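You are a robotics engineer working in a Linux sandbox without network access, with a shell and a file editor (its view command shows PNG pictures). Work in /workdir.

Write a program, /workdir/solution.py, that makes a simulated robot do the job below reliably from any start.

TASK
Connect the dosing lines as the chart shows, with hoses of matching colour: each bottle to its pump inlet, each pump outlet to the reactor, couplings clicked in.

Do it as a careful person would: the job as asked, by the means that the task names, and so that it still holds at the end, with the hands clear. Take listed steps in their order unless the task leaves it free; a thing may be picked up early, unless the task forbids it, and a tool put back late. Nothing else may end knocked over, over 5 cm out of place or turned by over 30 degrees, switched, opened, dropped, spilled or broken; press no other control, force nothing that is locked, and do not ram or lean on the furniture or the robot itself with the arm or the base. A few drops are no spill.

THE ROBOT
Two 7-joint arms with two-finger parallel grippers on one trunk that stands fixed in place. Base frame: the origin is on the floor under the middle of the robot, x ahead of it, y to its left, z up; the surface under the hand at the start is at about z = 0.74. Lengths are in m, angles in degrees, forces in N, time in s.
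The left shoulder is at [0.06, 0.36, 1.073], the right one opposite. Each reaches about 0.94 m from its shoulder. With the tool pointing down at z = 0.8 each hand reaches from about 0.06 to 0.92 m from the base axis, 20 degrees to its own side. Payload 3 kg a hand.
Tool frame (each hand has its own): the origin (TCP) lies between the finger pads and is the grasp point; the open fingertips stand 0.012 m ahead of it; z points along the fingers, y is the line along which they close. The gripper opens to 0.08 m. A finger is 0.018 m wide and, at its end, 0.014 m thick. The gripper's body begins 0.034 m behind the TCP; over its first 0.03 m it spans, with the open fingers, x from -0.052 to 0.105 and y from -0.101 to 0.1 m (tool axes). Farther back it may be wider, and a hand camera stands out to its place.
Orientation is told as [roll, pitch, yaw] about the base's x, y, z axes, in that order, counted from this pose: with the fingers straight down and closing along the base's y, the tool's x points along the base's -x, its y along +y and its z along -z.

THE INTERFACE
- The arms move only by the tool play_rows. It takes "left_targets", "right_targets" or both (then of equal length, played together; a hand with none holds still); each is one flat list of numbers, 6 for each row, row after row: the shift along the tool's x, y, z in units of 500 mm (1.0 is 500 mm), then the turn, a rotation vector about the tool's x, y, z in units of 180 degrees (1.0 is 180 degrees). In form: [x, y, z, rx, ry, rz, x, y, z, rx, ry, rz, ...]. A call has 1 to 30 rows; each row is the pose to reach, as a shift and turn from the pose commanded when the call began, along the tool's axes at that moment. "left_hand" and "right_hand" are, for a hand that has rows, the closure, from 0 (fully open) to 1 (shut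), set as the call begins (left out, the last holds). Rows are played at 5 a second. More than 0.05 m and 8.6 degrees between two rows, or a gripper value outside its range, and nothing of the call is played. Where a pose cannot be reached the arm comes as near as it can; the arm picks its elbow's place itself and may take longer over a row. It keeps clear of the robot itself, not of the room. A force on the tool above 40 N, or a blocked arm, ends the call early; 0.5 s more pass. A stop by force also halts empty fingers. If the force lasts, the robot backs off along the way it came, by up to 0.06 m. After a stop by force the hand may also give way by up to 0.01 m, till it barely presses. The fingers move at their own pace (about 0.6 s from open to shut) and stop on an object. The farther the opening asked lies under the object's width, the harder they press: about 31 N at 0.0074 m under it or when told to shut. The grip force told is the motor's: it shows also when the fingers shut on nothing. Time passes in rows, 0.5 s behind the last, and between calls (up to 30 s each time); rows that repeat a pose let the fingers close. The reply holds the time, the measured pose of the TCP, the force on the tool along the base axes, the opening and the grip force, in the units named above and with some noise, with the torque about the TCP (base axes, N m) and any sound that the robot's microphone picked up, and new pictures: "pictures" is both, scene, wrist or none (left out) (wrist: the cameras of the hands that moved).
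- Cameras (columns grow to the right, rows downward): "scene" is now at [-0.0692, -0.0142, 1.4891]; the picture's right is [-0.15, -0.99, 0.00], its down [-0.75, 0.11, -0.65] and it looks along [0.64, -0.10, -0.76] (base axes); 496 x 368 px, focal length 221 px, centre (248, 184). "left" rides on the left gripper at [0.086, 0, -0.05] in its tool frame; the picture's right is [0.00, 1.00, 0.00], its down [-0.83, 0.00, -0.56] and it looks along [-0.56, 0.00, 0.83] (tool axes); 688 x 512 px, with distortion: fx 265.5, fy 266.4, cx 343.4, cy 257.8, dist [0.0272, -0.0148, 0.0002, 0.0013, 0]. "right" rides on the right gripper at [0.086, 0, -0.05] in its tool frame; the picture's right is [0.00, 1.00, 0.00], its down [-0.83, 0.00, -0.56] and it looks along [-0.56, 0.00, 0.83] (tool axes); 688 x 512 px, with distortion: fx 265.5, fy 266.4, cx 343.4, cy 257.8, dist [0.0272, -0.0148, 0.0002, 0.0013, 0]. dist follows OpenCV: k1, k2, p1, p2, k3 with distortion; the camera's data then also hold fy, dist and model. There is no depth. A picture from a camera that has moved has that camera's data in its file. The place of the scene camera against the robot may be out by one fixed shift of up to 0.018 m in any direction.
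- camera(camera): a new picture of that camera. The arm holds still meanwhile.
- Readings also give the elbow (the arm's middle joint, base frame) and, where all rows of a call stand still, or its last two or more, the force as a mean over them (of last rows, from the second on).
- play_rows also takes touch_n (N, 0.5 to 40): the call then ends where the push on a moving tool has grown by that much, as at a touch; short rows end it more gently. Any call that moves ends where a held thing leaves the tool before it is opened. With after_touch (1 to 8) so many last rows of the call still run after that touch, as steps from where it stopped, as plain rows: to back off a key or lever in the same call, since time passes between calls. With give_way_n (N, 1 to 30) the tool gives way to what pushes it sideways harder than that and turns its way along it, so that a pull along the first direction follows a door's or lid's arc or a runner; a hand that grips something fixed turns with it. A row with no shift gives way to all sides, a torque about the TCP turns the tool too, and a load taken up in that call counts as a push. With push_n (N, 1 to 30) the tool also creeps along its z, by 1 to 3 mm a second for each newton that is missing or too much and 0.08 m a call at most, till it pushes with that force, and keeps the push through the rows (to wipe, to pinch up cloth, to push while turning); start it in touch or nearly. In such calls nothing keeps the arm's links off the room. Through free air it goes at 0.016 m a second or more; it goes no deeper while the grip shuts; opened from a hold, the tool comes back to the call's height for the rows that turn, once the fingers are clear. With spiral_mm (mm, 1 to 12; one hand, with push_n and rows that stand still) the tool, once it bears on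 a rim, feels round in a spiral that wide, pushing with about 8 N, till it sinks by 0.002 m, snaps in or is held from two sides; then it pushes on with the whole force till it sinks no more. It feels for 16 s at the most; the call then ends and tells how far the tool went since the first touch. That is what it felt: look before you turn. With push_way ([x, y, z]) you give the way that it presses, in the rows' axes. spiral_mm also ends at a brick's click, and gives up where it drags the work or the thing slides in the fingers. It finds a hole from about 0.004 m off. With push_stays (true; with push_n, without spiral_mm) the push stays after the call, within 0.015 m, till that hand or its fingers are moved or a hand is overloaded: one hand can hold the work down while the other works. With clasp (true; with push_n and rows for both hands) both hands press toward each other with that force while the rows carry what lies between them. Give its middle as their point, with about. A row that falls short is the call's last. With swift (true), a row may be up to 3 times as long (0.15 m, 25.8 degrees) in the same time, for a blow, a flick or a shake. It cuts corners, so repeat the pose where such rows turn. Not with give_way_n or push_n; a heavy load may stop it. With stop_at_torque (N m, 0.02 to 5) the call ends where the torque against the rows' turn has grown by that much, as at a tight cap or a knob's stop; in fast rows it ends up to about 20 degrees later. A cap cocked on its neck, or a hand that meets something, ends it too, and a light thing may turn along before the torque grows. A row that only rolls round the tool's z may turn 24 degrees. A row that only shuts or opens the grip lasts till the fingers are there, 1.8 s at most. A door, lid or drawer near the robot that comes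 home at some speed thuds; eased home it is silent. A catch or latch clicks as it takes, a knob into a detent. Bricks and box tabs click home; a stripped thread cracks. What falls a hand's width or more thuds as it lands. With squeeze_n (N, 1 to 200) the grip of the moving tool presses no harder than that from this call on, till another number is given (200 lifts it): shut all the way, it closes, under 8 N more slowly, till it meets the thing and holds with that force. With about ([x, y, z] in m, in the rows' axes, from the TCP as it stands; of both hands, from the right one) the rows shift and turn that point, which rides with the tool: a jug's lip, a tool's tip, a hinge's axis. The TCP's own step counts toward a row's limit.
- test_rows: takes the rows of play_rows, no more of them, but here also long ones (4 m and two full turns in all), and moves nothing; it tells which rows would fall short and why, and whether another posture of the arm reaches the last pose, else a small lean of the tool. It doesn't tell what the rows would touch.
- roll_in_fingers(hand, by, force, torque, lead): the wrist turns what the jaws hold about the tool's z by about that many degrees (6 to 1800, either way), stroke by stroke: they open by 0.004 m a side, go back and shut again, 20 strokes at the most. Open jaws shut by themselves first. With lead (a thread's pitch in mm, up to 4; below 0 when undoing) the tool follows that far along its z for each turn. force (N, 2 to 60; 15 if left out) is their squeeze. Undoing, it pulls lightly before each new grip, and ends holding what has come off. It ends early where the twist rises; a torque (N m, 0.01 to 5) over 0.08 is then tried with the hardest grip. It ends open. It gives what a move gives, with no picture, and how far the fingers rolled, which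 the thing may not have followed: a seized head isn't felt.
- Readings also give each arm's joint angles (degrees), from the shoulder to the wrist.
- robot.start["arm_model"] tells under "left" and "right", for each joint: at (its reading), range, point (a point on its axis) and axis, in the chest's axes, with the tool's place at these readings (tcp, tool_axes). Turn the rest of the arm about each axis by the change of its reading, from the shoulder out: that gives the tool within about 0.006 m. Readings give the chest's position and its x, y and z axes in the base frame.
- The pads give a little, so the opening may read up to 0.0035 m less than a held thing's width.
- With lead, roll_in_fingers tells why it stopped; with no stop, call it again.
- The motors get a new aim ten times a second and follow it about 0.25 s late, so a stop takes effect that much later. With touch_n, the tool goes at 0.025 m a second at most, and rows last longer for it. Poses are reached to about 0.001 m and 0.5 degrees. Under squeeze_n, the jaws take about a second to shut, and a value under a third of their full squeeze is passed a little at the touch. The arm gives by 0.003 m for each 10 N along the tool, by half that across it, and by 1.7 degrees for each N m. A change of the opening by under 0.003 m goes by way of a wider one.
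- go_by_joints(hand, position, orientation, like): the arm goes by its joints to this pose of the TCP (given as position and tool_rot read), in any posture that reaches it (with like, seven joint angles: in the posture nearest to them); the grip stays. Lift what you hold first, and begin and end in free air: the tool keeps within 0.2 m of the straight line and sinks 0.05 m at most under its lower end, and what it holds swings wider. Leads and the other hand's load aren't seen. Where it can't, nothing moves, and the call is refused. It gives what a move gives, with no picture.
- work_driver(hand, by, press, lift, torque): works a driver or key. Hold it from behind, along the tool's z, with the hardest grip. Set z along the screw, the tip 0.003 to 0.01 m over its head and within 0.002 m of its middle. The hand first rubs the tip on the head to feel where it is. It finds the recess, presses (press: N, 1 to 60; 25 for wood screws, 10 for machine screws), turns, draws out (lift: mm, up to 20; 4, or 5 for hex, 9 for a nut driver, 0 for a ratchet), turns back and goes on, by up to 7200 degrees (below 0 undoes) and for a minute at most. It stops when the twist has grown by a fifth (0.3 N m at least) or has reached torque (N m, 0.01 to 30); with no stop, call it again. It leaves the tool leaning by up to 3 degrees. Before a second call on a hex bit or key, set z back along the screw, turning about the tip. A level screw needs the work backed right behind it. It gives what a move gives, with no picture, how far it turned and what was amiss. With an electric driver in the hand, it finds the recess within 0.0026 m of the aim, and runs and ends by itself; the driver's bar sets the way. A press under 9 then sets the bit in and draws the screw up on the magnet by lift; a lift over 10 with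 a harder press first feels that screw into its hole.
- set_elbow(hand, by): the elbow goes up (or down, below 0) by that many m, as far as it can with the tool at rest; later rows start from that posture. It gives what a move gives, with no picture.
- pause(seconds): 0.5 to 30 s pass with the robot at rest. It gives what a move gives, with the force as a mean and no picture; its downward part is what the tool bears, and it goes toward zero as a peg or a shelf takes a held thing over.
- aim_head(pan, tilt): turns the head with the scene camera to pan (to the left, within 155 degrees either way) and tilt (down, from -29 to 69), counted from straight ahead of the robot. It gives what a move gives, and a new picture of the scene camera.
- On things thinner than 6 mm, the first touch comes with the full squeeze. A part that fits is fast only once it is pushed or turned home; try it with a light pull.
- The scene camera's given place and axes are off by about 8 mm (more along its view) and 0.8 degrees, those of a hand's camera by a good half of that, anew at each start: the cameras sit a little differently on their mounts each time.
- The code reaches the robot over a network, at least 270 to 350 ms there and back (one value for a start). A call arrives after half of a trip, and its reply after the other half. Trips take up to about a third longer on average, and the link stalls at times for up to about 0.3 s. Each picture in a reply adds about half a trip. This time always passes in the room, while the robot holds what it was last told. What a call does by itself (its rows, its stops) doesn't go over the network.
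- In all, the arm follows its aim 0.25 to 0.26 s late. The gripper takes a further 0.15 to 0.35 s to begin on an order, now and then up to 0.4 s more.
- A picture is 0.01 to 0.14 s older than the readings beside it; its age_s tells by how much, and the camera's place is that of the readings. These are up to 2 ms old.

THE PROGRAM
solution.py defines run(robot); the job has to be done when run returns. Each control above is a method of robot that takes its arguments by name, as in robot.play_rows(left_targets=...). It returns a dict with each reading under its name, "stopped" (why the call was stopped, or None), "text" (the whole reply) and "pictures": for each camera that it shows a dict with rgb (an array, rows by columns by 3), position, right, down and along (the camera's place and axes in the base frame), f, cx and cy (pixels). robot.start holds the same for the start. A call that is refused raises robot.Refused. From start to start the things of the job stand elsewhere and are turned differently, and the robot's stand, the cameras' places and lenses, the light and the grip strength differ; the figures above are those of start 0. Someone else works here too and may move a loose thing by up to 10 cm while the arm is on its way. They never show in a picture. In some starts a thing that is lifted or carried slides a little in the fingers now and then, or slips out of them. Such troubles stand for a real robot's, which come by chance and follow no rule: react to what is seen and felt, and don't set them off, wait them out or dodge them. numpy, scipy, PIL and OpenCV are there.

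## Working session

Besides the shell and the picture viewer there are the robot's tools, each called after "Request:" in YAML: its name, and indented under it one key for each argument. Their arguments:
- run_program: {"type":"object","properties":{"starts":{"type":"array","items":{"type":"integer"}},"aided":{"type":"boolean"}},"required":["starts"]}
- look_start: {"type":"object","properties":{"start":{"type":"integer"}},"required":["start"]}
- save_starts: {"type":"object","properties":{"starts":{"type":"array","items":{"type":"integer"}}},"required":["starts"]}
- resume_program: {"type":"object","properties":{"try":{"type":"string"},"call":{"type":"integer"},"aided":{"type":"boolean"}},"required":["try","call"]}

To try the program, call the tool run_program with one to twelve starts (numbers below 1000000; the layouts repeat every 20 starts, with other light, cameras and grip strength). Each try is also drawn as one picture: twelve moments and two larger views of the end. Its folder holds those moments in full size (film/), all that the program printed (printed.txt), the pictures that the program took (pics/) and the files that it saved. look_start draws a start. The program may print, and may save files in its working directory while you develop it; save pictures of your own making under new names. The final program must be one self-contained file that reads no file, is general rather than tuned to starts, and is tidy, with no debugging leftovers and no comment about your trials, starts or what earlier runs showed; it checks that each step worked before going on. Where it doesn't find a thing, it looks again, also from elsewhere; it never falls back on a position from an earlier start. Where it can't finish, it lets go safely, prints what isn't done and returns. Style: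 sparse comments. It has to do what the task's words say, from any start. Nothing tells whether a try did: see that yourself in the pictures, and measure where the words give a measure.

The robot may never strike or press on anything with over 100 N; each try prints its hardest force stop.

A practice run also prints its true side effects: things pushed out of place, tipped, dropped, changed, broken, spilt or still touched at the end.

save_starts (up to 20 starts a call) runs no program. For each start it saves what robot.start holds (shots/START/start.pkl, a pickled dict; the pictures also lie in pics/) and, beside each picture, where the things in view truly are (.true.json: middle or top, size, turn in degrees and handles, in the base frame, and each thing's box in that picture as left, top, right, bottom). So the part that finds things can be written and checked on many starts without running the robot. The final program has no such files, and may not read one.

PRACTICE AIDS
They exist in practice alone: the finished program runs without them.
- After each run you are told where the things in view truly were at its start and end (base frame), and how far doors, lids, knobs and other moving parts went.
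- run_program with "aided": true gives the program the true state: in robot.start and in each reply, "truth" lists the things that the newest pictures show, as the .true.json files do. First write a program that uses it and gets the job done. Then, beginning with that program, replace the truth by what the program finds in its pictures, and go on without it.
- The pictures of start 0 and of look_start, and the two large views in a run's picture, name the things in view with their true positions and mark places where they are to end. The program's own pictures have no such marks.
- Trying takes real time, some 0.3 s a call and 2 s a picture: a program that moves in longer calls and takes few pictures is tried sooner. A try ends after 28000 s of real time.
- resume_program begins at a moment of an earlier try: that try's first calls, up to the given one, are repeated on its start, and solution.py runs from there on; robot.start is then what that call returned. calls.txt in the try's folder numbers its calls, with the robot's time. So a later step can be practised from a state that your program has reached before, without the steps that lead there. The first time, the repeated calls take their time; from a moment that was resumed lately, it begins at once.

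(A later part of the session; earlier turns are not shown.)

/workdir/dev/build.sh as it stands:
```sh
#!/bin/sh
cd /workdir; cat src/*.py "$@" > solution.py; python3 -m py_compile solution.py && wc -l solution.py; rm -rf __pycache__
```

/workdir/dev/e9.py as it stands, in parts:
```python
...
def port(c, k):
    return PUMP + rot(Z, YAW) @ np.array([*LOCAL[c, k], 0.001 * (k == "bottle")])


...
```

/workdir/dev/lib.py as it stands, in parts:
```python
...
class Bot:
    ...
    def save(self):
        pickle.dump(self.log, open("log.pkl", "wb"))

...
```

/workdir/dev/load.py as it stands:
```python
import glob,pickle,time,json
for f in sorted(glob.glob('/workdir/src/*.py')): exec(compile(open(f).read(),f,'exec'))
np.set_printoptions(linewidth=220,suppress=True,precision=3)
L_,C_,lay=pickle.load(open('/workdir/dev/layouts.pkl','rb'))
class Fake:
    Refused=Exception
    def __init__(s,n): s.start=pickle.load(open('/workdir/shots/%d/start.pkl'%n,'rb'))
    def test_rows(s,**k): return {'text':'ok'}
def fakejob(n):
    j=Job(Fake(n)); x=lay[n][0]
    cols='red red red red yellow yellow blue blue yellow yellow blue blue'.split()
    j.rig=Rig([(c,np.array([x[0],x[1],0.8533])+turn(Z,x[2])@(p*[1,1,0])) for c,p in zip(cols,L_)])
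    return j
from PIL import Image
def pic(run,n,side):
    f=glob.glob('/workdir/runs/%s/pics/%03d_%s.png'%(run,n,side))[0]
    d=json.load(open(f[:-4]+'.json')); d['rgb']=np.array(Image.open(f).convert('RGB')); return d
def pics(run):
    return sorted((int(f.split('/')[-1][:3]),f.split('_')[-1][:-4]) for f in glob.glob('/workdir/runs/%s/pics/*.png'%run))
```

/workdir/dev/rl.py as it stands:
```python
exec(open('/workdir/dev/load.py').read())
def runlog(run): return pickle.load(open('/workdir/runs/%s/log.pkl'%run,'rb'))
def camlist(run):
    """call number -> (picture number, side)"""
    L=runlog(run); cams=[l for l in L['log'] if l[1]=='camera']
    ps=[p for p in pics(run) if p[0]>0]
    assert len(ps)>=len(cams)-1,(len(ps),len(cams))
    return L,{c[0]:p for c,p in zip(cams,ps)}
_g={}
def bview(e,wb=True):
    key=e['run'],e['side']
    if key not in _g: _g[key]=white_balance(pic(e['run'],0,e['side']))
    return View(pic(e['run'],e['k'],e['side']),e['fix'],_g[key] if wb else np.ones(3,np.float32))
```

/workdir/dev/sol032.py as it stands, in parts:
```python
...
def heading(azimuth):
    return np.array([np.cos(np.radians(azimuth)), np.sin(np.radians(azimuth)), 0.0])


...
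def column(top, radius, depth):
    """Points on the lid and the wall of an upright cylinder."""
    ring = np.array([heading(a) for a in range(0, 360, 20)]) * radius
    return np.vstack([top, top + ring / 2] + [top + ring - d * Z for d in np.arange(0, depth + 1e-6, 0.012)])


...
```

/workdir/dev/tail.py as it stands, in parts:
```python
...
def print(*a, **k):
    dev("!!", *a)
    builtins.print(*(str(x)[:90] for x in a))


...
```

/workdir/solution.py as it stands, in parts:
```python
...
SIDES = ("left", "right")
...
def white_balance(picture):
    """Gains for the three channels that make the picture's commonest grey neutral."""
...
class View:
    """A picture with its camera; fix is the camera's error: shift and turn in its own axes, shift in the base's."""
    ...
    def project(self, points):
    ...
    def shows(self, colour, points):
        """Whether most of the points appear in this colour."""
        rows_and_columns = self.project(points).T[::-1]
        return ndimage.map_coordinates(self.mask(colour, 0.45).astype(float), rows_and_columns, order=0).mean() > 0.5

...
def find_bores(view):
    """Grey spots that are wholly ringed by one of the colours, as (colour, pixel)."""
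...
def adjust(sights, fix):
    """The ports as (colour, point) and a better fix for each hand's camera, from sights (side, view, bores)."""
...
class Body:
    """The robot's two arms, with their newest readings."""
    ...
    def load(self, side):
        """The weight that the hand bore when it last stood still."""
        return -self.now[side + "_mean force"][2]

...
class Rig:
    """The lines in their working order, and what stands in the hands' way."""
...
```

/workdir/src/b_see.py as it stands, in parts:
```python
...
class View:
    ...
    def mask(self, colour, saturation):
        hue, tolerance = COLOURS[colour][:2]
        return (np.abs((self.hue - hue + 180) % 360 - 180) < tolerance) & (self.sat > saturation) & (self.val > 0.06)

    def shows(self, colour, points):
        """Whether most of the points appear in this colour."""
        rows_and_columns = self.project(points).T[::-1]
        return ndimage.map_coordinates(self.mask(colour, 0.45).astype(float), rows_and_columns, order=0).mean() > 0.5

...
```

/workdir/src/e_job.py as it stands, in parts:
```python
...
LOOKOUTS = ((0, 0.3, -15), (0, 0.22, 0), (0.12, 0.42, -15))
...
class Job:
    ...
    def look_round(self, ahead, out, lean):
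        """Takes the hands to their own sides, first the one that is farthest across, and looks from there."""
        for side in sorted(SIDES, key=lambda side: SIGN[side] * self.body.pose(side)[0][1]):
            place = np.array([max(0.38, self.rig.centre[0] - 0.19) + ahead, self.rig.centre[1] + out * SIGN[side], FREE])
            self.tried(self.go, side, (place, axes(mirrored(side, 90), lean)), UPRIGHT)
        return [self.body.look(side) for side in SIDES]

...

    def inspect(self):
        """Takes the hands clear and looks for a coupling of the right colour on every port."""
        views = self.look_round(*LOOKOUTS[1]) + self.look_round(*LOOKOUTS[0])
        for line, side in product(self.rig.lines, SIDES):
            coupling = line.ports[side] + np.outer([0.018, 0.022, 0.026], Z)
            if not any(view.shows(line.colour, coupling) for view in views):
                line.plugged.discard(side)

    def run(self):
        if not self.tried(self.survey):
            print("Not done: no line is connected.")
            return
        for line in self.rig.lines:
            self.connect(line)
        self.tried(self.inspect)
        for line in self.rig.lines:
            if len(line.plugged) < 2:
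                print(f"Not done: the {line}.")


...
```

Request:
run_program:
  starts: [2002,2105,2206,2308,2409,2510,2612,2714,2803,2917,3004,3100]
  aided: false

```text
start 2002: the program ran to its end; ended at 732 s after 357 calls; force stops 0; side effects: none; picture: runs/032_start2002/film.png
truly, at the start (base frame, m): red hose middle [0.297, 0.215, 0.75]; red coupling middle [0.303, 0.395, 0.754], turned 133.0 degrees; red coupling middle [0.29, 0.036, 0.754], turned 130.0 degrees; yellow hose middle [0.344, 0.214, 0.75]; yellow coupling middle [0.35, 0.394, 0.754], turned 133.0 degrees; yellow coupling middle [0.337, 0.034, 0.754], turned 130.0 degrees; blue hose middle [0.391, 0.212, 0.75]; blue coupling middle [0.397, 0.392, 0.754], turned 133.0 degrees; blue coupling middle [0.384, 0.032, 0.754], turned 130.0 degrees; yellow hose middle [0.297, -0.249, 0.75]; yellow coupling middle [0.299, -0.069, 0.754], turned 134.0 degrees; yellow coupling middle [0.294, -0.429, 0.754], turned 131.0 degrees; blue hose middle [0.344, -0.249, 0.75]; blue coupling middle [0.346, -0.069, 0.754], turned 134.0 degrees; blue coupling middle [0.341, -0.429, 0.754], turned 131.0 degrees; red hose middle [0.391, -0.25, 0.75]
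truly, at the end (base frame, m): red hose middle [0.553, -0.136, 0.951]; red coupling middle [0.575, -0.206, 0.86], turned -94.0 degrees; yellow hose middle [0.582, -0.119, 0.948]; yellow coupling middle [0.551, -0.078, 0.859], turned -18.0 degrees; yellow coupling middle [0.548, -0.156, 0.859], turned -45.0 degrees; blue hose middle [0.584, 0.087, 0.916]; blue coupling middle [0.486, 0.132, 0.86], turned -105.0 degrees; blue coupling middle [0.605, 0.011, 0.859], turned -146.0 degrees; yellow hose middle [0.601, 0.075, 0.951]; yellow coupling middle [0.61, 0.132, 0.86], turned -87.0 degrees; yellow coupling middle [0.551, 0.011, 0.859], turned -141.0 degrees; blue hose middle [0.562, -0.132, 0.95]; blue coupling middle [0.605, -0.078, 0.859], turned -38.0 degrees; blue coupling middle [0.518, -0.205, 0.859], turned -93.0 degrees; red hose middle [0.539, 0.058, 0.951]; red coupling middle [0.548, 0.132, 0.86], turned -89.0 degrees
Not done: the blue line on the right of the pump.
Not done: the yellow line on the right of the pump.

start 2105: the program ran to its end; ended at 784 s after 357 calls; force stops 0; side effects: none; picture: runs/032_start2105/film.png
truly, at the start (base frame, m): red hose middle [0.298, 0.207, 0.75]; red coupling middle [0.304, 0.387, 0.754], turned 133.0 degrees; red coupling middle [0.292, 0.027, 0.754], turned 130.0 degrees; yellow hose middle [0.345, 0.205, 0.75]; yellow coupling middle [0.351, 0.385, 0.754], turned 133.0 degrees; yellow coupling middle [0.339, 0.026, 0.754], turned 130.0 degrees; blue hose middle [0.392, 0.204, 0.75]; blue coupling middle [0.398, 0.384, 0.754], turned 133.0 degrees; blue coupling middle [0.386, 0.024, 0.754], turned 130.0 degrees; yellow hose middle [0.3, -0.287, 0.75]; yellow coupling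 middle [0.297, -0.107, 0.754], turned 136.0 degrees; yellow coupling middle [0.303, -0.467, 0.754], turned 133.0 degrees; blue hose middle [0.347, -0.286, 0.75]; blue coupling middle [0.344, -0.106, 0.754], turned 136.0 degrees; blue coupling middle [0.35, -0.466, 0.754], turned 133.0 degrees; red hose middle [0.394, -0.286, 0.75]
truly, at the end (base frame, m): red hose middle [0.535, -0.137, 0.952]; red coupling middle [0.485, -0.075, 0.859], turned -21.0 degrees; red coupling middle [0.564, -0.202, 0.859], turned -74.0 degrees; yellow hose middle [0.537, -0.097, 0.956]; yellow coupling middle [0.539, -0.075, 0.86], turned -22.0 degrees; yellow coupling middle [0.536, -0.152, 0.859], turned -52.0 degrees; blue hose middle [0.574, 0.091, 0.914]; blue coupling middle [0.473, 0.135, 0.86], turned -89.0 degrees; blue coupling middle [0.593, 0.015, 0.86], turned -154.0 degrees; yellow hose middle [0.592, 0.075, 0.949]; yellow coupling middle [0.597, 0.136, 0.86], turned -121.0 degrees; blue hose middle [0.546, -0.119, 0.948]; blue coupling middle [0.593, -0.075, 0.859], turned -21.0 degrees; blue coupling middle [0.506, -0.201, 0.859], turned -91.0 degrees; red hose middle [0.525, 0.06, 0.951]; red coupling middle [0.535, 0.135, 0.86], turned -93.0 degrees
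Not done: the blue line on the right of the pump.
Not done: the red line on the right of the pump.

start 2206: the program ran to its end; ended at 736 s after 354 calls; force stops 0; side effects: none; picture: runs/032_start2206/film.png
truly, at the start (base frame, m): red hose middle [0.303, 0.195, 0.75]; red coupling middle [0.303, 0.375, 0.754], turned 135.0 degrees; red coupling middle [0.303, 0.015, 0.754], turned 132.0 degrees; yellow hose middle [0.35, 0.195, 0.75]; yellow coupling middle [0.35, 0.375, 0.754], turned 135.0 degrees; yellow coupling middle [0.35, 0.015, 0.754], turned 132.0 degrees; blue hose middle [0.397, 0.195, 0.75]; blue coupling middle [0.397, 0.375, 0.754], turned 135.0 degrees; blue coupling middle [0.397, 0.015, 0.754], turned 132.0 degrees; yellow hose middle [0.294, -0.269, 0.75]; yellow coupling middle [0.3, -0.089, 0.754], turned 133.0 degrees; yellow coupling middle [0.288, -0.448, 0.754], turned 130.0 degrees; blue hose middle [0.341, -0.27, 0.75]; blue coupling middle [0.347, -0.09, 0.754], turned 133.0 degrees; blue coupling middle [0.335, -0.45, 0.754], turned 130.0 degrees; red hose middle [0.388, -0.272, 0.75]
truly, at the end (base frame, m): red hose middle [0.534, -0.138, 0.952]; red coupling middle [0.485, -0.075, 0.859], turned -19.0 degrees; red coupling middle [0.564, -0.202, 0.859], turned -69.0 degrees; yellow hose middle [0.536, -0.099, 0.955]; yellow coupling middle [0.539, -0.075, 0.859], turned -35.0 degrees; yellow coupling middle [0.535, -0.152, 0.859], turned -50.0 degrees; blue hose middle [0.57, 0.089, 0.923]; blue coupling middle [0.473, 0.136, 0.86], turned -104.0 degrees; blue coupling middle [0.593, 0.015, 0.859], turned -145.0 degrees; yellow hose middle [0.59, 0.078, 0.95]; yellow coupling middle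 [0.597, 0.135, 0.86], turned -101.0 degrees; yellow coupling middle [0.539, 0.015, 0.859], turned -141.0 degrees; blue hose middle [0.545, -0.122, 0.949]; blue coupling middle [0.593, -0.075, 0.859], turned -37.0 degrees; blue coupling middle [0.506, -0.202, 0.859], turned -91.0 degrees; red hose middle [0.519, 0.064, 0.953]
Not done: the blue line on the right of the pump.

start 2308: the program ran to its end; ended at 742 s after 357 calls; force stops 0; side effects: none; picture: runs/032_start2308/film.png
truly, at the start (base frame, m): red hose middle [0.289, 0.058, 0.75]; red coupling middle [0.291, 0.238, 0.754], turned 134.0 degrees; red coupling middle [0.288, -0.122, 0.754], turned 132.0 degrees; yellow hose middle [0.336, 0.057, 0.75]; yellow coupling middle [0.338, 0.237, 0.754], turned 134.0 degrees; yellow coupling middle [0.335, -0.123, 0.754], turned 132.0 degrees; blue hose middle [0.383, 0.057, 0.75]; blue coupling middle [0.385, 0.237, 0.754], turned 134.0 degrees; blue coupling middle [0.382, -0.123, 0.754], turned 132.0 degrees; yellow hose middle [0.291, -0.414, 0.75]; yellow coupling middle [0.293, -0.234, 0.754], turned 134.0 degrees; yellow coupling middle [0.288, -0.594, 0.754], turned 131.0 degrees; blue hose middle [0.338, -0.415, 0.75]; blue coupling middle [0.34, -0.235, 0.754], turned 134.0 degrees; blue coupling middle [0.335, -0.595, 0.754], turned 131.0 degrees; red hose middle [0.385, -0.415, 0.75]
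truly, at the end (base frame, m): red hose middle [0.521, -0.082, 0.953]; red coupling middle [0.535, -0.011, 0.86], turned -90.0 degrees; red coupling middle [0.486, -0.132, 0.859], turned -125.0 degrees; yellow hose middle [0.592, -0.069, 0.949]; yellow coupling middle [0.597, -0.011, 0.86], turned -105.0 degrees; yellow coupling middle [0.54, -0.132, 0.859], turned -140.0 degrees; blue hose middle [0.57, -0.057, 0.924]; blue coupling middle [0.473, -0.012, 0.86], turned -102.0 degrees; blue coupling middle [0.594, -0.131, 0.859], turned -142.0 degrees; yellow hose middle [0.536, -0.238, 0.953]; yellow coupling middle [0.542, -0.221, 0.859], turned -31.0 degrees; yellow coupling middle [0.539, -0.299, 0.859], turned -51.0 degrees; blue hose middle [0.606, -0.3, 0.893]; blue coupling middle [0.596, -0.221, 0.859], turned -29.0 degrees; blue coupling middle [0.511, -0.348, 0.859], turned -85.0 degrees; red hose middle [0.534, -0.288, 0.952]
Not done: the red line on the right of the pump.

start 2409: the program ran to its end; ended at 759 s after 357 calls; force stops 0; side effects: none; picture: runs/032_start2409/film.png
truly, at the start (base frame, m): red hose middle [0.287, 0.247, 0.75]; red coupling middle [0.283, 0.427, 0.754], turned 136.0 degrees; red coupling middle [0.291, 0.067, 0.754], turned 134.0 degrees; yellow hose middle [0.334, 0.248, 0.75]; yellow coupling middle [0.338, 0.068, 0.754], turned 134.0 degrees; blue hose middle [0.381, 0.249, 0.75]; blue coupling middle [0.377, 0.429, 0.754], turned 136.0 degrees; blue coupling middle [0.385, 0.069, 0.754], turned 134.0 degrees; yellow hose middle [0.303, -0.205, 0.75]; yellow coupling middle [0.303, -0.025, 0.754], turned 135.0 degrees; yellow coupling middle [0.303, -0.385, 0.754], turned 132.0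 degrees; blue hose middle [0.35, -0.205, 0.75]; blue coupling middle [0.35, -0.025, 0.754], turned 135.0 degrees; blue coupling middle [0.35, -0.385, 0.754], turned 132.0 degrees; red hose middle [0.397, -0.205, 0.75]; red coupling middle [0.397, -0.025, 0.754], turned 135.0 degrees
truly, at the end (base frame, m): red hose middle [0.516, 0.114, 0.954]; red coupling middle [0.535, 0.185, 0.86], turned -90.0 degrees; red coupling middle [0.485, 0.065, 0.859], turned -125.0 degrees; yellow hose middle [0.587, 0.107, 0.948]; yellow coupling middle [0.597, 0.185, 0.86], turned 85.0 degrees; blue hose middle [0.571, 0.137, 0.923]; blue coupling middle [0.473, 0.185, 0.86], turned -102.0 degrees; blue coupling middle [0.593, 0.065, 0.859], turned -159.0 degrees; yellow hose middle [0.534, -0.054, 0.957]; yellow coupling middle [0.539, -0.025, 0.859], turned -38.0 degrees; yellow coupling middle [0.535, -0.102, 0.859], turned -51.0 degrees; blue hose middle [0.547, -0.072, 0.949]; blue coupling middle [0.593, -0.025, 0.859], turned -43.0 degrees; blue coupling middle [0.506, -0.151, 0.859], turned -95.0 degrees; red hose middle [0.533, -0.097, 0.95]; red coupling middle [0.485, -0.025, 0.859], turned -51.0 degrees

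start 2510: the program ran to its end; ended at 755 s after 355 calls; force stops 0; side effects: none; picture: runs/032_start2510/film.png
truly, at the start (base frame, m): red hose middle [0.301, 0.095, 0.75]; red coupling middle [0.295, 0.274, 0.754], turned 137.0 degrees; red coupling middle [0.308, -0.085, 0.754], turned 134.0 degrees; yellow hose middle [0.348, 0.096, 0.75]; yellow coupling middle [0.342, 0.276, 0.754], turned 137.0 degrees; yellow coupling middle [0.355, -0.084, 0.754], turned 134.0 degrees; blue hose middle [0.395, 0.098, 0.75]; blue coupling middle [0.389, 0.278, 0.754], turned 137.0 degrees; blue coupling middle [0.402, -0.082, 0.754], turned 134.0 degrees; yellow hose middle [0.303, -0.355, 0.75]; yellow coupling middle [0.303, -0.175, 0.754], turned 135.0 degrees; yellow coupling middle [0.303, -0.535, 0.754], turned 132.0 degrees; blue hose middle [0.35, -0.355, 0.75]; blue coupling middle [0.35, -0.175, 0.754], turned 135.0 degrees; blue coupling middle [0.35, -0.535, 0.754], turned 132.0 degrees; red hose middle [0.397, -0.355, 0.75]
truly, at the end (base frame, m): red hose middle [0.528, -0.031, 0.953]; red coupling middle [0.542, 0.041, 0.86], turned -90.0 degrees; red coupling middle [0.491, -0.079, 0.859], turned -116.0 degrees; yellow hose middle [0.597, -0.019, 0.95]; yellow coupling middle [0.604, 0.041, 0.86], turned -102.0 degrees; blue hose middle [0.578, -0.006, 0.923]; blue coupling middle [0.48, 0.041, 0.86], turned -86.0 degrees; blue coupling middle [0.599, -0.08, 0.859], turned -157.0 degrees; yellow hose middle [0.538, -0.193, 0.956]; yellow coupling middle [0.544, -0.169, 0.859], turned -54.0 degrees; yellow coupling middle [0.54, -0.247, 0.859], turned -54.0 degrees; blue hose middle [0.548, -0.216, 0.948]; blue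 coupling middle [0.598, -0.17, 0.859], turned -34.0 degrees; blue coupling middle [0.51, -0.295, 0.859], turned -83.0 degrees; red hose middle [0.536, -0.236, 0.952]; red coupling middle [0.49, -0.169, 0.859], turned -31.0 degrees

start 2612: the program ran to its end; ended at 749 s after 355 calls; force stops 0; side effects: none; picture: runs/032_start2612/film.png
truly, at the start (base frame, m): red hose middle [0.303, 0.247, 0.75]; red coupling middle [0.301, 0.427, 0.754], turned 135.0 degrees; red coupling middle [0.305, 0.067, 0.754], turned 133.0 degrees; yellow hose middle [0.35, 0.248, 0.75]; yellow coupling middle [0.348, 0.428, 0.754], turned 135.0 degrees; yellow coupling middle [0.352, 0.068, 0.754], turned 133.0 degrees; blue hose middle [0.397, 0.248, 0.75]; blue coupling middle [0.395, 0.428, 0.754], turned 135.0 degrees; blue coupling middle [0.399, 0.068, 0.754], turned 133.0 degrees; yellow hose middle [0.3, -0.209, 0.75]; yellow coupling middle [0.296, -0.03, 0.754], turned 136.0 degrees; yellow coupling middle [0.305, -0.389, 0.754], turned 134.0 degrees; blue hose middle [0.347, -0.208, 0.75]; blue coupling middle [0.343, -0.028, 0.754], turned 136.0 degrees; blue coupling middle [0.352, -0.388, 0.754], turned 134.0 degrees; red hose middle [0.394, -0.207, 0.75]
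truly, at the end (base frame, m): red hose middle [0.516, 0.115, 0.954]; red coupling middle [0.535, 0.185, 0.86], turned -89.0 degrees; red coupling middle [0.485, 0.065, 0.859], turned -129.0 degrees; yellow hose middle [0.591, 0.106, 0.945]; yellow coupling middle [0.597, 0.185, 0.86], turned 86.0 degrees; blue hose middle [0.549, -0.072, 0.949]; blue coupling middle [0.593, -0.025, 0.859], turned -40.0 degrees; blue coupling middle [0.506, -0.152, 0.859], turned -95.0 degrees; yellow hose middle [0.536, -0.054, 0.957]; yellow coupling middle [0.534, -0.102, 0.859], turned -57.0 degrees; blue hose middle [0.569, 0.138, 0.924]; blue coupling middle [0.473, 0.185, 0.86], turned -98.0 degrees; blue coupling middle [0.593, 0.065, 0.859], turned -155.0 degrees; red hose middle [0.534, -0.095, 0.951]; red coupling middle [0.485, -0.025, 0.859], turned -50.0 degrees; red coupling middle [0.563, -0.151, 0.859], turned -79.0 degrees

start 2714: the program ran to its end; ended at 767 s after 362 calls; force stops 0; side effects: none; picture: runs/032_start2714/film.png
truly, at the start (base frame, m): red hose middle [0.291, 0.1, 0.75]; red coupling middle [0.283, 0.28, 0.754], turned 137.0 degrees; red coupling middle [0.299, -0.08, 0.754], turned 135.0 degrees; yellow hose middle [0.338, 0.102, 0.75]; yellow coupling middle [0.33, 0.282, 0.754], turned 137.0 degrees; yellow coupling middle [0.346, -0.078, 0.754], turned 135.0 degrees; blue hose middle [0.385, 0.104, 0.75]; blue coupling middle [0.377, 0.284, 0.754], turned 137.0 degrees; blue coupling middle [0.393, -0.076, 0.754], turned 135.0 degrees; yellow hose middle [0.297, -0.38, 0.75]; yellow coupling middle [0.293, -0.2, 0.754], turned 136.0 degrees; blue hose middle [0.344, -0.379, 0.75]; blue coupling middle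 [0.34, -0.199, 0.754], turned 136.0 degrees; red hose middle [0.391, -0.378, 0.75]; red coupling middle [0.387, -0.198, 0.754], turned 136.0 degrees; red coupling middle [0.394, -0.558, 0.754], turned 133.0 degrees
truly, at the end (base frame, m): red hose middle [0.537, -0.066, 0.941]; red coupling middle [0.533, 0.015, 0.86], turned -89.0 degrees; red coupling middle [0.483, -0.106, 0.859], turned -125.0 degrees; yellow hose middle [0.59, -0.044, 0.948]; yellow coupling middle [0.595, 0.015, 0.86], turned -85.0 degrees; blue hose middle [0.569, -0.033, 0.924]; blue coupling middle [0.471, 0.014, 0.86], turned -99.0 degrees; blue coupling middle [0.591, -0.106, 0.859], turned -147.0 degrees; yellow hose middle [0.528, -0.217, 0.954]; yellow coupling middle [0.533, -0.273, 0.859], turned -46.0 degrees; blue hose middle [0.599, -0.276, 0.901]; blue coupling middle [0.591, -0.196, 0.859], turned -25.0 degrees; blue coupling middle [0.503, -0.322, 0.859], turned -82.0 degrees; red hose middle [0.527, -0.271, 0.952]; red coupling middle [0.483, -0.196, 0.859], turned -39.0 degrees; red coupling middle [0.561, -0.323, 0.86], turned -93.0 degrees

start 2803: the program ran to its end; ended at 724 s after 360 calls; force stops 0; side effects: none; picture: runs/032_start2803/film.png
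truly, at the start (base frame, m): red hose middle [0.305, 0.247, 0.75]; red coupling middle [0.308, 0.427, 0.754], turned 134.0 degrees; red coupling middle [0.302, 0.066, 0.754], turned 131.0 degrees; yellow hose middle [0.352, 0.246, 0.75]; yellow coupling middle [0.355, 0.426, 0.754], turned 134.0 degrees; yellow coupling middle [0.349, 0.066, 0.754], turned 131.0 degrees; blue hose middle [0.399, 0.245, 0.75]; blue coupling middle [0.402, 0.425, 0.754], turned 134.0 degrees; blue coupling middle [0.396, 0.065, 0.754], turned 131.0 degrees; yellow hose middle [0.294, -0.229, 0.75]; yellow coupling middle [0.284, -0.049, 0.754], turned 138.0 degrees; yellow coupling middle [0.304, -0.409, 0.754], turned 135.0 degrees; blue hose middle [0.341, -0.226, 0.75]; blue coupling middle [0.331, -0.046, 0.754], turned 138.0 degrees; blue coupling middle [0.35, -0.406, 0.754], turned 135.0 degrees; red hose middle [0.388, -0.224, 0.75]
truly, at the end (base frame, m): red hose middle [0.52, 0.102, 0.954]; red coupling middle [0.537, 0.173, 0.86], turned -89.0 degrees; red coupling middle [0.489, 0.052, 0.859], turned -119.0 degrees; yellow hose middle [0.59, 0.096, 0.948]; yellow coupling middle [0.543, 0.053, 0.859], turned 28.0 degrees; yellow coupling middle [0.599, 0.175, 0.86], turned 87.0 degrees; blue hose middle [0.549, -0.08, 0.948]; blue coupling middle [0.598, -0.036, 0.859], turned -21.0 degrees; blue coupling middle [0.514, -0.164, 0.859], turned -92.0 degrees; yellow hose middle [0.532, -0.065, 0.956]; yellow coupling middle [0.544, -0.037, 0.859], turned -32.0 degrees; yellow coupling middle [0.543, -0.114, 0.859], turned -52.0 degrees; blue hose middle [0.574, 0.127, 0.921]; blue coupling middle [0.475, 0.172, 0.86], turned -95.0 degrees; blue coupling middle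 [0.597, 0.054, 0.859], turned -156.0 degrees; red hose middle [0.535, -0.115, 0.95]
Not done: the blue line on the right of the pump.

start 2917: the program ran to its end; ended at 723 s after 350 calls; force stops 0; side effects: none; picture: runs/032_start2917/film.png
truly, at the start (base frame, m): red hose middle [0.396, 0.186, 0.75]; red coupling middle [0.398, 0.366, 0.754], turned 134.0 degrees; red coupling middle [0.394, 0.006, 0.754], turned 132.0 degrees; yellow hose middle [0.443, 0.185, 0.75]; yellow coupling middle [0.445, 0.365, 0.754], turned 134.0 degrees; yellow coupling middle [0.441, 0.005, 0.754], turned 132.0 degrees; blue hose middle [0.49, 0.185, 0.75]; blue coupling middle [0.492, 0.365, 0.754], turned 134.0 degrees; blue coupling middle [0.488, 0.005, 0.754], turned 132.0 degrees; yellow hose middle [0.387, -0.289, 0.75]; yellow coupling middle [0.39, -0.109, 0.754], turned 134.0 degrees; yellow coupling middle [0.383, -0.469, 0.754], turned 131.0 degrees; blue hose middle [0.434, -0.29, 0.75]; blue coupling middle [0.437, -0.11, 0.754], turned 134.0 degrees; blue coupling middle [0.43, -0.47, 0.754], turned 131.0 degrees; red hose middle [0.481, -0.291, 0.75]
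truly, at the end (base frame, m): red hose middle [0.623, -0.177, 0.951]; red coupling middle [0.585, -0.125, 0.859], turned -38.0 degrees; red coupling middle [0.664, -0.252, 0.859], turned -87.0 degrees; yellow hose middle [0.63, -0.148, 0.955]; yellow coupling middle [0.639, -0.125, 0.859], turned -31.0 degrees; yellow coupling middle [0.635, -0.202, 0.859], turned -45.0 degrees; blue hose middle [0.641, -0.169, 0.948]; blue coupling middle [0.693, -0.125, 0.859], turned -39.0 degrees; blue coupling middle [0.606, -0.251, 0.859], turned -86.0 degrees; yellow hose middle [0.68, 0.006, 0.95]; yellow coupling middle [0.697, 0.086, 0.86], turned -93.0 degrees; yellow coupling middle [0.639, -0.035, 0.859], turned -127.0 degrees; blue hose middle [0.631, 0.009, 0.947]; blue coupling middle [0.573, 0.085, 0.86], turned -90.0 degrees; blue coupling middle [0.693, -0.035, 0.859], turned -138.0 degrees; red hose middle [0.621, 0.008, 0.952]

start 3004: the program ran to its end; ended at 749 s after 355 calls; force stops 0; side effects: none; picture: runs/032_start3004/film.png
truly, at the start (base frame, m): red hose middle [0.293, 0.248, 0.75]; red coupling middle [0.297, 0.428, 0.754], turned 133.0 degrees; red coupling middle [0.289, 0.068, 0.754], turned 131.0 degrees; yellow hose middle [0.34, 0.247, 0.75]; yellow coupling middle [0.344, 0.427, 0.754], turned 133.0 degrees; yellow coupling middle [0.336, 0.067, 0.754], turned 131.0 degrees; blue hose middle [0.387, 0.246, 0.75]; blue coupling middle [0.391, 0.426, 0.754], turned 133.0 degrees; blue coupling middle [0.383, 0.066, 0.754], turned 131.0 degrees; yellow hose middle [0.303, -0.205, 0.75]; yellow coupling middle [0.303, -0.025, 0.754], turned 135.0 degrees; yellow coupling middle [0.303, -0.385, 0.754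], turned 132.0 degrees; blue hose middle [0.35, -0.205, 0.75]; blue coupling middle [0.35, -0.025, 0.754], turned 135.0 degrees; blue coupling middle [0.35, -0.385, 0.754], turned 132.0 degrees; red hose middle [0.397, -0.205, 0.75]
truly, at the end (base frame, m): red hose middle [0.542, -0.128, 0.949]; red coupling middle [0.485, -0.059, 0.859], turned -40.0 degrees; red coupling middle [0.563, -0.187, 0.859], turned -77.0 degrees; yellow hose middle [0.565, -0.103, 0.95]; yellow coupling middle [0.534, -0.137, 0.859], turned -41.0 degrees; blue hose middle [0.573, 0.103, 0.922]; blue coupling middle [0.476, 0.151, 0.86], turned -102.0 degrees; blue coupling middle [0.594, 0.029, 0.859], turned -151.0 degrees; yellow hose middle [0.593, 0.092, 0.95]; yellow coupling middle [0.6, 0.15, 0.86], turned -99.0 degrees; yellow coupling middle [0.54, 0.03, 0.86], turned -143.0 degrees; blue hose middle [0.602, -0.141, 0.898]; blue coupling middle [0.593, -0.06, 0.859], turned -28.0 degrees; blue coupling middle [0.505, -0.187, 0.859], turned -79.0 degrees; red hose middle [0.537, 0.07, 0.945]; red coupling middle [0.538, 0.15, 0.86], turned -95.0 degrees
Not done: the blue line on the left of the pump.
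Not done: the red line on the left of the pump.

start 3100: the program ran to its end; ended at 728 s after 353 calls; force stops 0; side effects: none; picture: runs/032_start3100/film.png
truly, at the start (base frame, m): red hose middle [0.404, 0.118, 0.75]; red coupling middle [0.411, 0.298, 0.754], turned 132.0 degrees; red coupling middle [0.396, -0.062, 0.754], turned 130.0 degrees; yellow hose middle [0.451, 0.116, 0.75]; yellow coupling middle [0.458, 0.296, 0.754], turned 132.0 degrees; yellow coupling middle [0.443, -0.064, 0.754], turned 130.0 degrees; blue hose middle [0.498, 0.114, 0.75]; blue coupling middle [0.505, 0.294, 0.754], turned 132.0 degrees; blue coupling middle [0.49, -0.066, 0.754], turned 130.0 degrees; yellow hose middle [0.402, -0.371, 0.75]; yellow coupling middle [0.407, -0.191, 0.754], turned 133.0 degrees; yellow coupling middle [0.397, -0.551, 0.754], turned 131.0 degrees; blue hose middle [0.449, -0.372, 0.75]; blue coupling middle [0.454, -0.192, 0.754], turned 133.0 degrees; blue coupling middle [0.444, -0.552, 0.754], turned 131.0 degrees; red hose middle [0.496, -0.373, 0.75]
truly, at the end (base frame, m): red hose middle [0.637, -0.234, 0.951]; red coupling middle [0.677, -0.308, 0.859], turned -90.0 degrees; yellow hose middle [0.644, -0.205, 0.955]; yellow coupling middle [0.651, -0.182, 0.859], turned -33.0 degrees; yellow coupling middle [0.649, -0.259, 0.859], turned -47.0 degrees; blue hose middle [0.655, -0.226, 0.948]; blue coupling middle [0.705, -0.181, 0.859], turned -31.0 degrees; blue coupling middle [0.62, -0.309, 0.859], turned -86.0 degrees; yellow hose middle [0.689, -0.047, 0.951]; yellow coupling middle [0.706, 0.03, 0.86], turned -87.0 degrees; yellow coupling middle [0.649, -0.092, 0.859], turned -126.0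 degrees; blue hose middle [0.639, -0.048, 0.947]; blue coupling middle [0.582, 0.027, 0.86], turned -93.0 degrees; blue coupling middle [0.703, -0.091, 0.859], turned -135.0 degrees; red hose middle [0.633, -0.05, 0.95]; red coupling middle [0.644, 0.028, 0.86], turned -88.0 degrees
```

```bash
cd /workdir && md5sum solution.py
ls runs/032_start2002/pics | tail -5; cat > dev/t58.py <<'EOF'
exec(open('/workdir/dev/rl.py').read())
import sys,os
def rebuilt(run):
    """ports and camera fixes as the program found them, from the try's own pictures"""
    f='/workdir/runs/%s/rig.pkl'%run
    if os.path.exists(f): return pickle.load(open(f,'rb'))
    ps=[p for p in pics(run) if p[1] in SIDES][:10]
    gains={s:white_balance(pic(run,0,s)) for s in SIDES}
    fix={s:Body(Fake(int(run.split('start')[1])%20)).fix[s] for s in SIDES}
    sights=[]
    for k,s in ps:
        v=View(pic(run,k,s),fix[s],gains[s]); sights.append((s,v,find_bores(v)))
    ports,fix=adjust(sights,fix)
    pickle.dump((ports,fix,gains),open(f,'wb')); return ports,fix,gains
if __name__=='__main__':
  from PIL import ImageDraw
  rows=[]
  for d in sorted(glob.glob('/workdir/runs/%s_start*'%sys.argv[1])):
    run=d.split('/')[-1]; ports,fix,gains=rebuilt(run); rig=Rig(ports)
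    views=[View(pic(run,k,s),fix[s],gains[s]) for k,s in [p for p in pics(run) if p[1] in SIDES][-4:]]
    for line,side in product(rig.lines,SIDES):
        pts=line.ports[side]+np.outer([0.018,0.022,0.026],Z)
        if not any(v.shows(line.colour,pts) for v in views):
            print(run,len(ports),line,'pump' if side==line.inner else 'outer',[ndimage.map_coordinates(v.sat,v.project(pts).T[::-1],order=0).round(2).tolist() for v in views])
            tiles=[]
            for v in views:
                px=v.project(pts); c=px[1].round().astype(int)
                im=Image.fromarray(np.clip(v.rgb,0,255).astype(np.uint8)).crop((c[0]-30,c[1]-30,c[0]+30,c[1]+30)).resize((180,180),Image.BICUBIC); dr=ImageDraw.Draw(im)
                for q in px: x,y=(q-c+30.5)*3; dr.ellipse((x-1,y-1,x+1,y+1),fill=(0,255,0))
                dr.text((2,2),'%s %s'%(run[9:],line.colour),fill=(255,0,255)); tiles.append(im)
            rows.append(tiles)
  sheet=Image.new('RGB',(1460,180*max(1,-(-len(rows)//2))))
  for i,r in enumerate(rows):
    for j,t in enumerate(r): sheet.paste(t,(i%2*740+j*180,i//2*180))
  sheet.save('/workdir/dev/a.png')
EOF
python3 dev/t58.py 032
```

```text
214aa7e64c8fe76802903dc4adfe7e76  solution.py
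400_right.png
403_left.json
403_left.png
404_right.json
404_right.png
032_start2002 12 blue line on the right of the pump outer [[0.03999999910593033, 0.05000000074505806, 0.03999999910593033], [0.4099999964237213, 0.09000000357627869, 0.019999999552965164], [0.03999999910593033, 0.009999999776482582, 0.019999999552965164], [0.550000011920929, 0.10000000149011612, 0.03999999910593033]]
032_start2002 12 yellow line on the right of the pump outer [[0.6299999952316284, 0.6399999856948853, 0.5299999713897705], [0.09000000357627869, 0.05999999865889549, 0.019999999552965164], [0.05000000074505806, 0.05000000074505806, 0.05000000074505806], [0.7099999785423279, 0.3700000047683716, 0.17000000178813934]]
032_start2105 12 blue line on the right of the pump outer [[0.029999999329447746, 0.05000000074505806, 0.029999999329447746], [0.5600000023841858, 0.07000000029802322, 0.029999999329447746], [0.0, 0.009999999776482582, 0.009999999776482582], [0.6299999952316284, 0.12999999523162842, 0.03999999910593033]]
032_start2105 12 red line on the right of the pump outer [[0.28999999165534973, 0.019999999552965164, 0.03999999910593033], [0.6700000166893005, 0.27000001072883606, 0.10000000149011612], [0.009999999776482582, 0.009999999776482582, 0.009999999776482582], [0.6600000262260437, 0.25999999046325684, 0.10000000149011612]]
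032_start2206 12 blue line on the right of the pump outer [[0.019999999552965164, 0.03999999910593033, 0.03999999910593033], [0.36000001430511475, 0.10999999940395355, 0.07999999821186066], [0.009999999776482582, 0.009999999776482582, 0.019999999552965164], [0.4399999976158142, 0.1599999964237213, 0.07000000029802322]]
032_start2308 12 red line on the right of the pump outer [[0.23999999463558197, 0.2800000011920929, 0.11999999731779099], [0.6600000262260437, 0.3400000035762787, 0.10000000149011612], [0.009999999776482582, 0.019999999552965164, 0.009999999776482582], [0.7200000286102295, 0.4300000071525574, 0.12999999523162842]]
032_start2803 12 blue line on the right of the pump outer [[0.03999999910593033, 0.03999999910593033, 0.029999999329447746], [0.6499999761581421, 0.3400000035762787, 0.009999999776482582], [0.009999999776482582, 0.019999999552965164, 0.009999999776482582], [0.6600000262260437, 0.23000000417232513, 0.03999999910593033]]
032_start3004 12 blue line on the left of the pump outer [[0.5400000214576721, 0.1599999964237213, 0.05000000074505806], [0.029999999329447746, 0.029999999329447746, 0.009999999776482582], [0.6100000143051147, 0.4399999976158142, 0.05999999865889549], [0.009999999776482582, 0.009999999776482582, 0.009999999776482582]]
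032_start3004 12 red line on the left of the pump outer [[0.6299999952316284, 0.3100000023841858, 0.12999999523162842], [0.029999999329447746, 0.019999999552965164, 0.03999999910593033], [0.6200000047683716, 0.4099999964237213, 0.10999999940395355], [0.009999999776482582, 0.0, 0.0]]
```

View /workdir/dev/a.png

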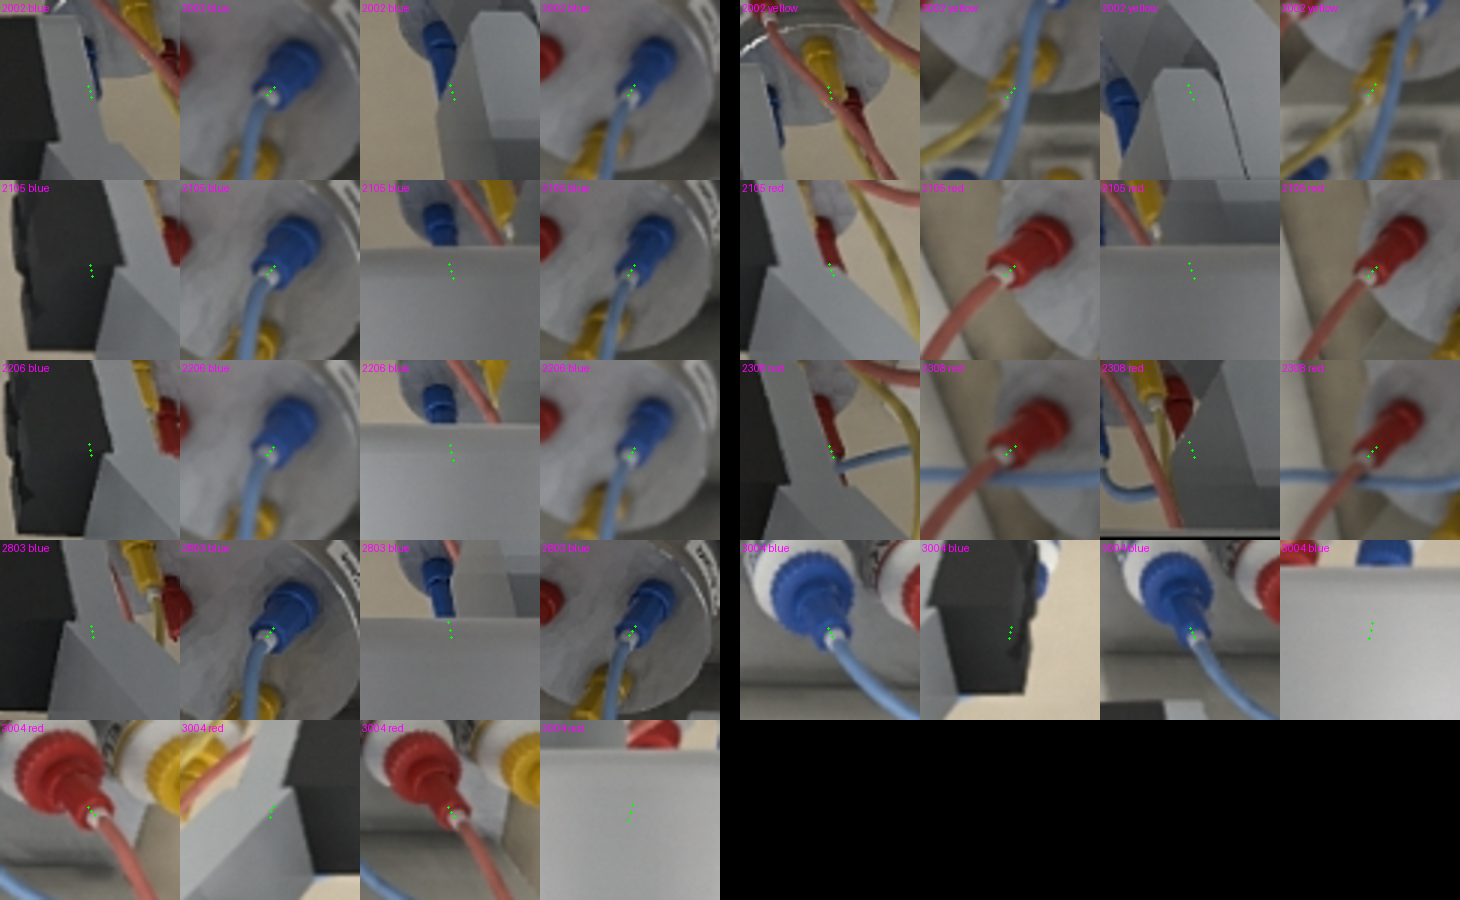

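```bash
cd /workdir && cat > dev/t59.py <<'EOF'
__name__='x'; exec(open('/workdir/dev/t58.py').read())
data={'open':[],'plugged':[]}
for d in sorted(glob.glob('/workdir/runs/031_start*')):
    run=d.split('/')[-1]; L=runlog(run); ps=[p for p in pics(run) if p[0]>0][-10:-6]
    data['open'].append(([bview(dict(run=run,k=k,side=side,fix=L['fix'][side])) for k,side in ps],L['ports']))
for d in sorted(glob.glob('/workdir/runs/032_start*')):
    run=d.split('/')[-1]; ports,fix,gains=rebuilt(run)
    data['plugged'].append(([View(pic(run,k,s),fix[s],gains[s]) for k,s in [p for p in pics(run) if p[1] in SIDES][-4:]],ports))
    # ports that are still open at the second look round of the job
masks={}
def share(v,c,pts,sat):
    key=id(v),c,sat
    if key not in masks: masks[key]=v.mask(c,sat).astype(float)
    return ndimage.map_coordinates(masks[key],v.project(pts).T[::-1],order=0).mean()
for sat in (0.35,0.45):
  for radius,heights in ((0,(.014,.016,.018)),(.005,(.016,.02)),(.006,(.018,.022)),(.006,(.02,)),(.006,(.022,)),(.006,(.025,)),(.007,(.02,)),(.007,(.024,))):
    pts=np.array([radius*heading(a)+h*Z for a in range(0,360,20) for h in heights])
    r={k:np.array([max(share(v,c,p+pts,sat) for v in views) for views,ports in data[k] for c,p in ports]) for k in data}
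    print(sat,radius,heights,'open top',np.sort(r['open'])[-3:].round(2),'plugged low',np.sort(r['plugged'])[:4].round(2),len(r['open']),len(r['plugged']))
EOF
python3 dev/t59.py
```

```text
0.35 0 (0.014, 0.016, 0.018) open top [1. 1. 1.] plugged low [1. 1. 1. 1.] 48 144
0.35 0.005 (0.016, 0.02) open top [0.44 0.53 0.56] plugged low [0.69 0.75 0.75 0.75] 48 144
0.35 0.006 (0.018, 0.022) open top [0.39 0.42 0.44] plugged low [0.58 0.58 0.72 0.72] 48 144
0.35 0.006 (0.02,) open top [0.44 0.44 0.44] plugged low [0.61 0.67 0.72 0.72] 48 144
0.35 0.006 (0.022,) open top [0.39 0.39 0.39] plugged low [0.56 0.56 0.67 0.72] 48 144
0.35 0.006 (0.025,) open top [0.28 0.33 0.33] plugged low [0.5  0.5  0.56 0.56] 48 144
0.35 0.007 (0.02,) open top [0.39 0.39 0.39] plugged low [0.56 0.56 0.67 0.67] 48 144
0.35 0.007 (0.024,) open top [0.33 0.33 0.33] plugged low [0.39 0.5  0.5  0.5 ] 48 144
0.45 0 (0.014, 0.016, 0.018) open top [0.67 1.   1.  ] plugged low [0.67 1.   1.   1.  ] 48 144
0.45 0.005 (0.016, 0.02) open top [0.36 0.36 0.44] plugged low [0.61 0.61 0.67 0.72] 48 144
0.45 0.006 (0.018, 0.022) open top [0.31 0.33 0.39] plugged low [0.44 0.53 0.58 0.69] 48 144
0.45 0.006 (0.02,) open top [0.33 0.39 0.39] plugged low [0.56 0.56 0.61 0.67] 48 144
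0.45 0.006 (0.022,) open top [0.33 0.33 0.39] plugged low [0.39 0.44 0.56 0.61] 48 144
0.45 0.006 (0.025,) open top [0.28 0.28 0.28] plugged low [0.44 0.44 0.5  0.5 ] 48 144
0.45 0.007 (0.02,) open top [0.33 0.33 0.33] plugged low [0.5  0.5  0.5  0.56] 48 144
0.45 0.007 (0.024,) open top [0.28 0.28 0.33] plugged low [0.33 0.33 0.39 0.39] 48 144
```

```bash
cd /workdir && sed -i '/^for sat in/,$d' dev/t59.py && cat >> dev/t59.py <<'EOF'
for sat in (0.45,0.5):
  for radius,h in ((.005,.017),(.005,.018),(.006,.017),(.006,.018),(.006,.019),(.007,.017),(.007,.018),(.007,.019),(.007,.02)):
    pts=column(h*Z,radius,0)
    r={k:np.array([max(share(v,c,p+pts,sat) for v in views) for views,ports in data[k] for c,p in ports]) for k in data}
    print(sat,radius,h,'open top',np.sort(r['open'])[-3:].round(2),'plugged low',np.sort(r['plugged'])[:4].round(2))
EOF
python3 dev/t59.py
```

```text
0.45 0.005 0.017 open top [0.46 0.51 0.54] plugged low [0.62 0.78 0.78 0.81]
0.45 0.005 0.018 open top [0.43 0.43 0.49] plugged low [0.59 0.7  0.73 0.76]
0.45 0.006 0.017 open top [0.43 0.49 0.49] plugged low [0.7  0.7  0.76 0.78]
0.45 0.006 0.018 open top [0.38 0.41 0.46] plugged low [0.62 0.68 0.73 0.73]
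0.45 0.006 0.019 open top [0.38 0.41 0.41] plugged low [0.57 0.59 0.65 0.65]
0.45 0.007 0.017 open top [0.43 0.43 0.46] plugged low [0.65 0.68 0.68 0.7 ]
0.45 0.007 0.018 open top [0.35 0.43 0.46] plugged low [0.62 0.62 0.62 0.65]
0.45 0.007 0.019 open top [0.38 0.38 0.43] plugged low [0.57 0.59 0.59 0.65]
0.45 0.007 0.02 open top [0.32 0.32 0.41] plugged low [0.54 0.59 0.59 0.62]
0.5 0.005 0.017 open top [0.38 0.46 0.49] plugged low [0.62 0.7  0.78 0.78]
0.5 0.005 0.018 open top [0.32 0.38 0.46] plugged low [0.59 0.68 0.73 0.73]
0.5 0.006 0.017 open top [0.38 0.41 0.41] plugged low [0.68 0.68 0.7  0.7 ]
0.5 0.006 0.018 open top [0.3  0.38 0.41] plugged low [0.62 0.62 0.68 0.68]
0.5 0.006 0.019 open top [0.32 0.32 0.38] plugged low [0.49 0.59 0.59 0.65]
0.5 0.007 0.017 open top [0.35 0.38 0.43] plugged low [0.54 0.57 0.59 0.65]
0.5 0.007 0.018 open top [0.3  0.38 0.38] plugged low [0.51 0.57 0.59 0.62]
0.5 0.007 0.019 open top [0.32 0.38 0.38] plugged low [0.49 0.54 0.54 0.57]
0.5 0.007 0.02 open top [0.27 0.3  0.32] plugged low [0.43 0.49 0.57 0.57]
```

```bash
cd /workdir && python3 - <<'EOF'
p='src/e_job.py'; s=open(p).read()
old=s[s.index('    def inspect(self):'):s.index('    def run(self):')]
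new='''    def inspect(self):
        """Takes the hands clear and looks for a coupling of the right colour on every port."""
        unseen = [(line, side) for line in self.rig.lines for side in line.plugged]
        for lookout in LOOKOUTS:
            for view in self.look_round(*lookout):
                unseen = [(line, side) for line, side in unseen
                          if not view.shows(line.colour, column(line.ports[side] + 0.017 * Z, 0.006, 0))]
            if not unseen:
                return
        for line, side in unseen:
            line.plugged.discard(side)

'''
open(p,'w').write(s.replace(old,new))
p='src/b_see.py'; s=open(p).read()
assert s.count('self.mask(colour, 0.45).astype(float)')==1
open(p,'w').write(s.replace('self.mask(colour, 0.45).astype(float)','self.mask(colour, 0.5).astype(float)'))
EOF
sh dev/build.sh && cp solution.py dev/sol033.py && md5sum solution.py && diff dev/sol028.py solution.py; cat > dev/t60.py <<'EOF'
__name__='x'; exec(open('/workdir/dev/t58.py').read())
def judged(views,ports):
    j=fakejob(0); j.rig=Rig(ports); used=[]
    for l in j.rig.lines: l.plugged=set(SIDES)
    j.look_round=lambda *a: used.append(a) or {LOOKOUTS[0]:views[0],LOOKOUTS[1]:views[1]}.get(a,[])
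    j.inspect(); return sum(len(l.plugged) for l in j.rig.lines),len(used)
out=[]
for d in sorted(glob.glob('/workdir/runs/031_start*')):
    run=d.split('/')[-1]; L=runlog(run); ps=[p for p in pics(run) if p[0]>0][-10:-6]
    v=[bview(dict(run=run,k=k,side=side,fix=L['fix'][side])) for k,side in ps]; out.append(judged((v[:2],v[2:]),L['ports']))
print('open',out); out=[]
for d in sorted(glob.glob('/workdir/runs/032_start*')):
    run=d.split('/')[-1]; ports,fix,gains=rebuilt(run)
    v=[View(pic(run,k,s),fix[s],gains[s]) for k,s in [p for p in pics(run) if p[1] in SIDES][-4:]]; out.append(judged((v[2:],v[:2]),ports))
print('plugged',out)
EOF
python3 dev/t60.py
```

```text
1111 solution.py
03a9a8bea05fb5b36fd7cbecfa757ce2  solution.py
172a173,177
>     def shows(self, colour, points):
>         """Whether most of the points appear in this colour."""
>         rows_and_columns = self.project(points).T[::-1]
>         return ndimage.map_coordinates(self.mask(colour, 0.5).astype(float), rows_and_columns, order=0).mean() > 0.5
> 
976c981,982
<         press(18)
---
>         if body.pose(side)[0][2] > seated[0][2] + 0.0008:
>             press(18)
1081,1085c1087,1096
<         """Takes the hands clear and looks whether a port that should be plugged shows its bore."""
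<         for view in self.look_round(*LOOKOUTS[0]):
<             for (colour, pixel), line, side in product(find_bores(view), self.rig.lines, SIDES):
<                 if colour == line.colour and np.linalg.norm(view.project(line.ports[side])[0] - pixel) < 3:
<                     line.plugged.discard(side)
---
>         """Takes the hands clear and looks for a coupling of the right colour on every port."""
>         unseen = [(line, side) for line in self.rig.lines for side in line.plugged]
>         for lookout in LOOKOUTS:
>             for view in self.look_round(*lookout):
>                 unseen = [(line, side) for line, side in unseen
>                           if not view.shows(line.colour, column(line.ports[side] + 0.017 * Z, 0.006, 0))]
>             if not unseen:
>                 return
>         for line, side in unseen:
>             line.plugged.discard(side)
open [(0, 3), (0, 3), (0, 3), (0, 3)]
plugged [(12, 2), (12, 2), (12, 2), (12, 2), (12, 2), (12, 2), (12, 2), (12, 2), (12, 1), (12, 2), (12, 2), (12, 2)]
```

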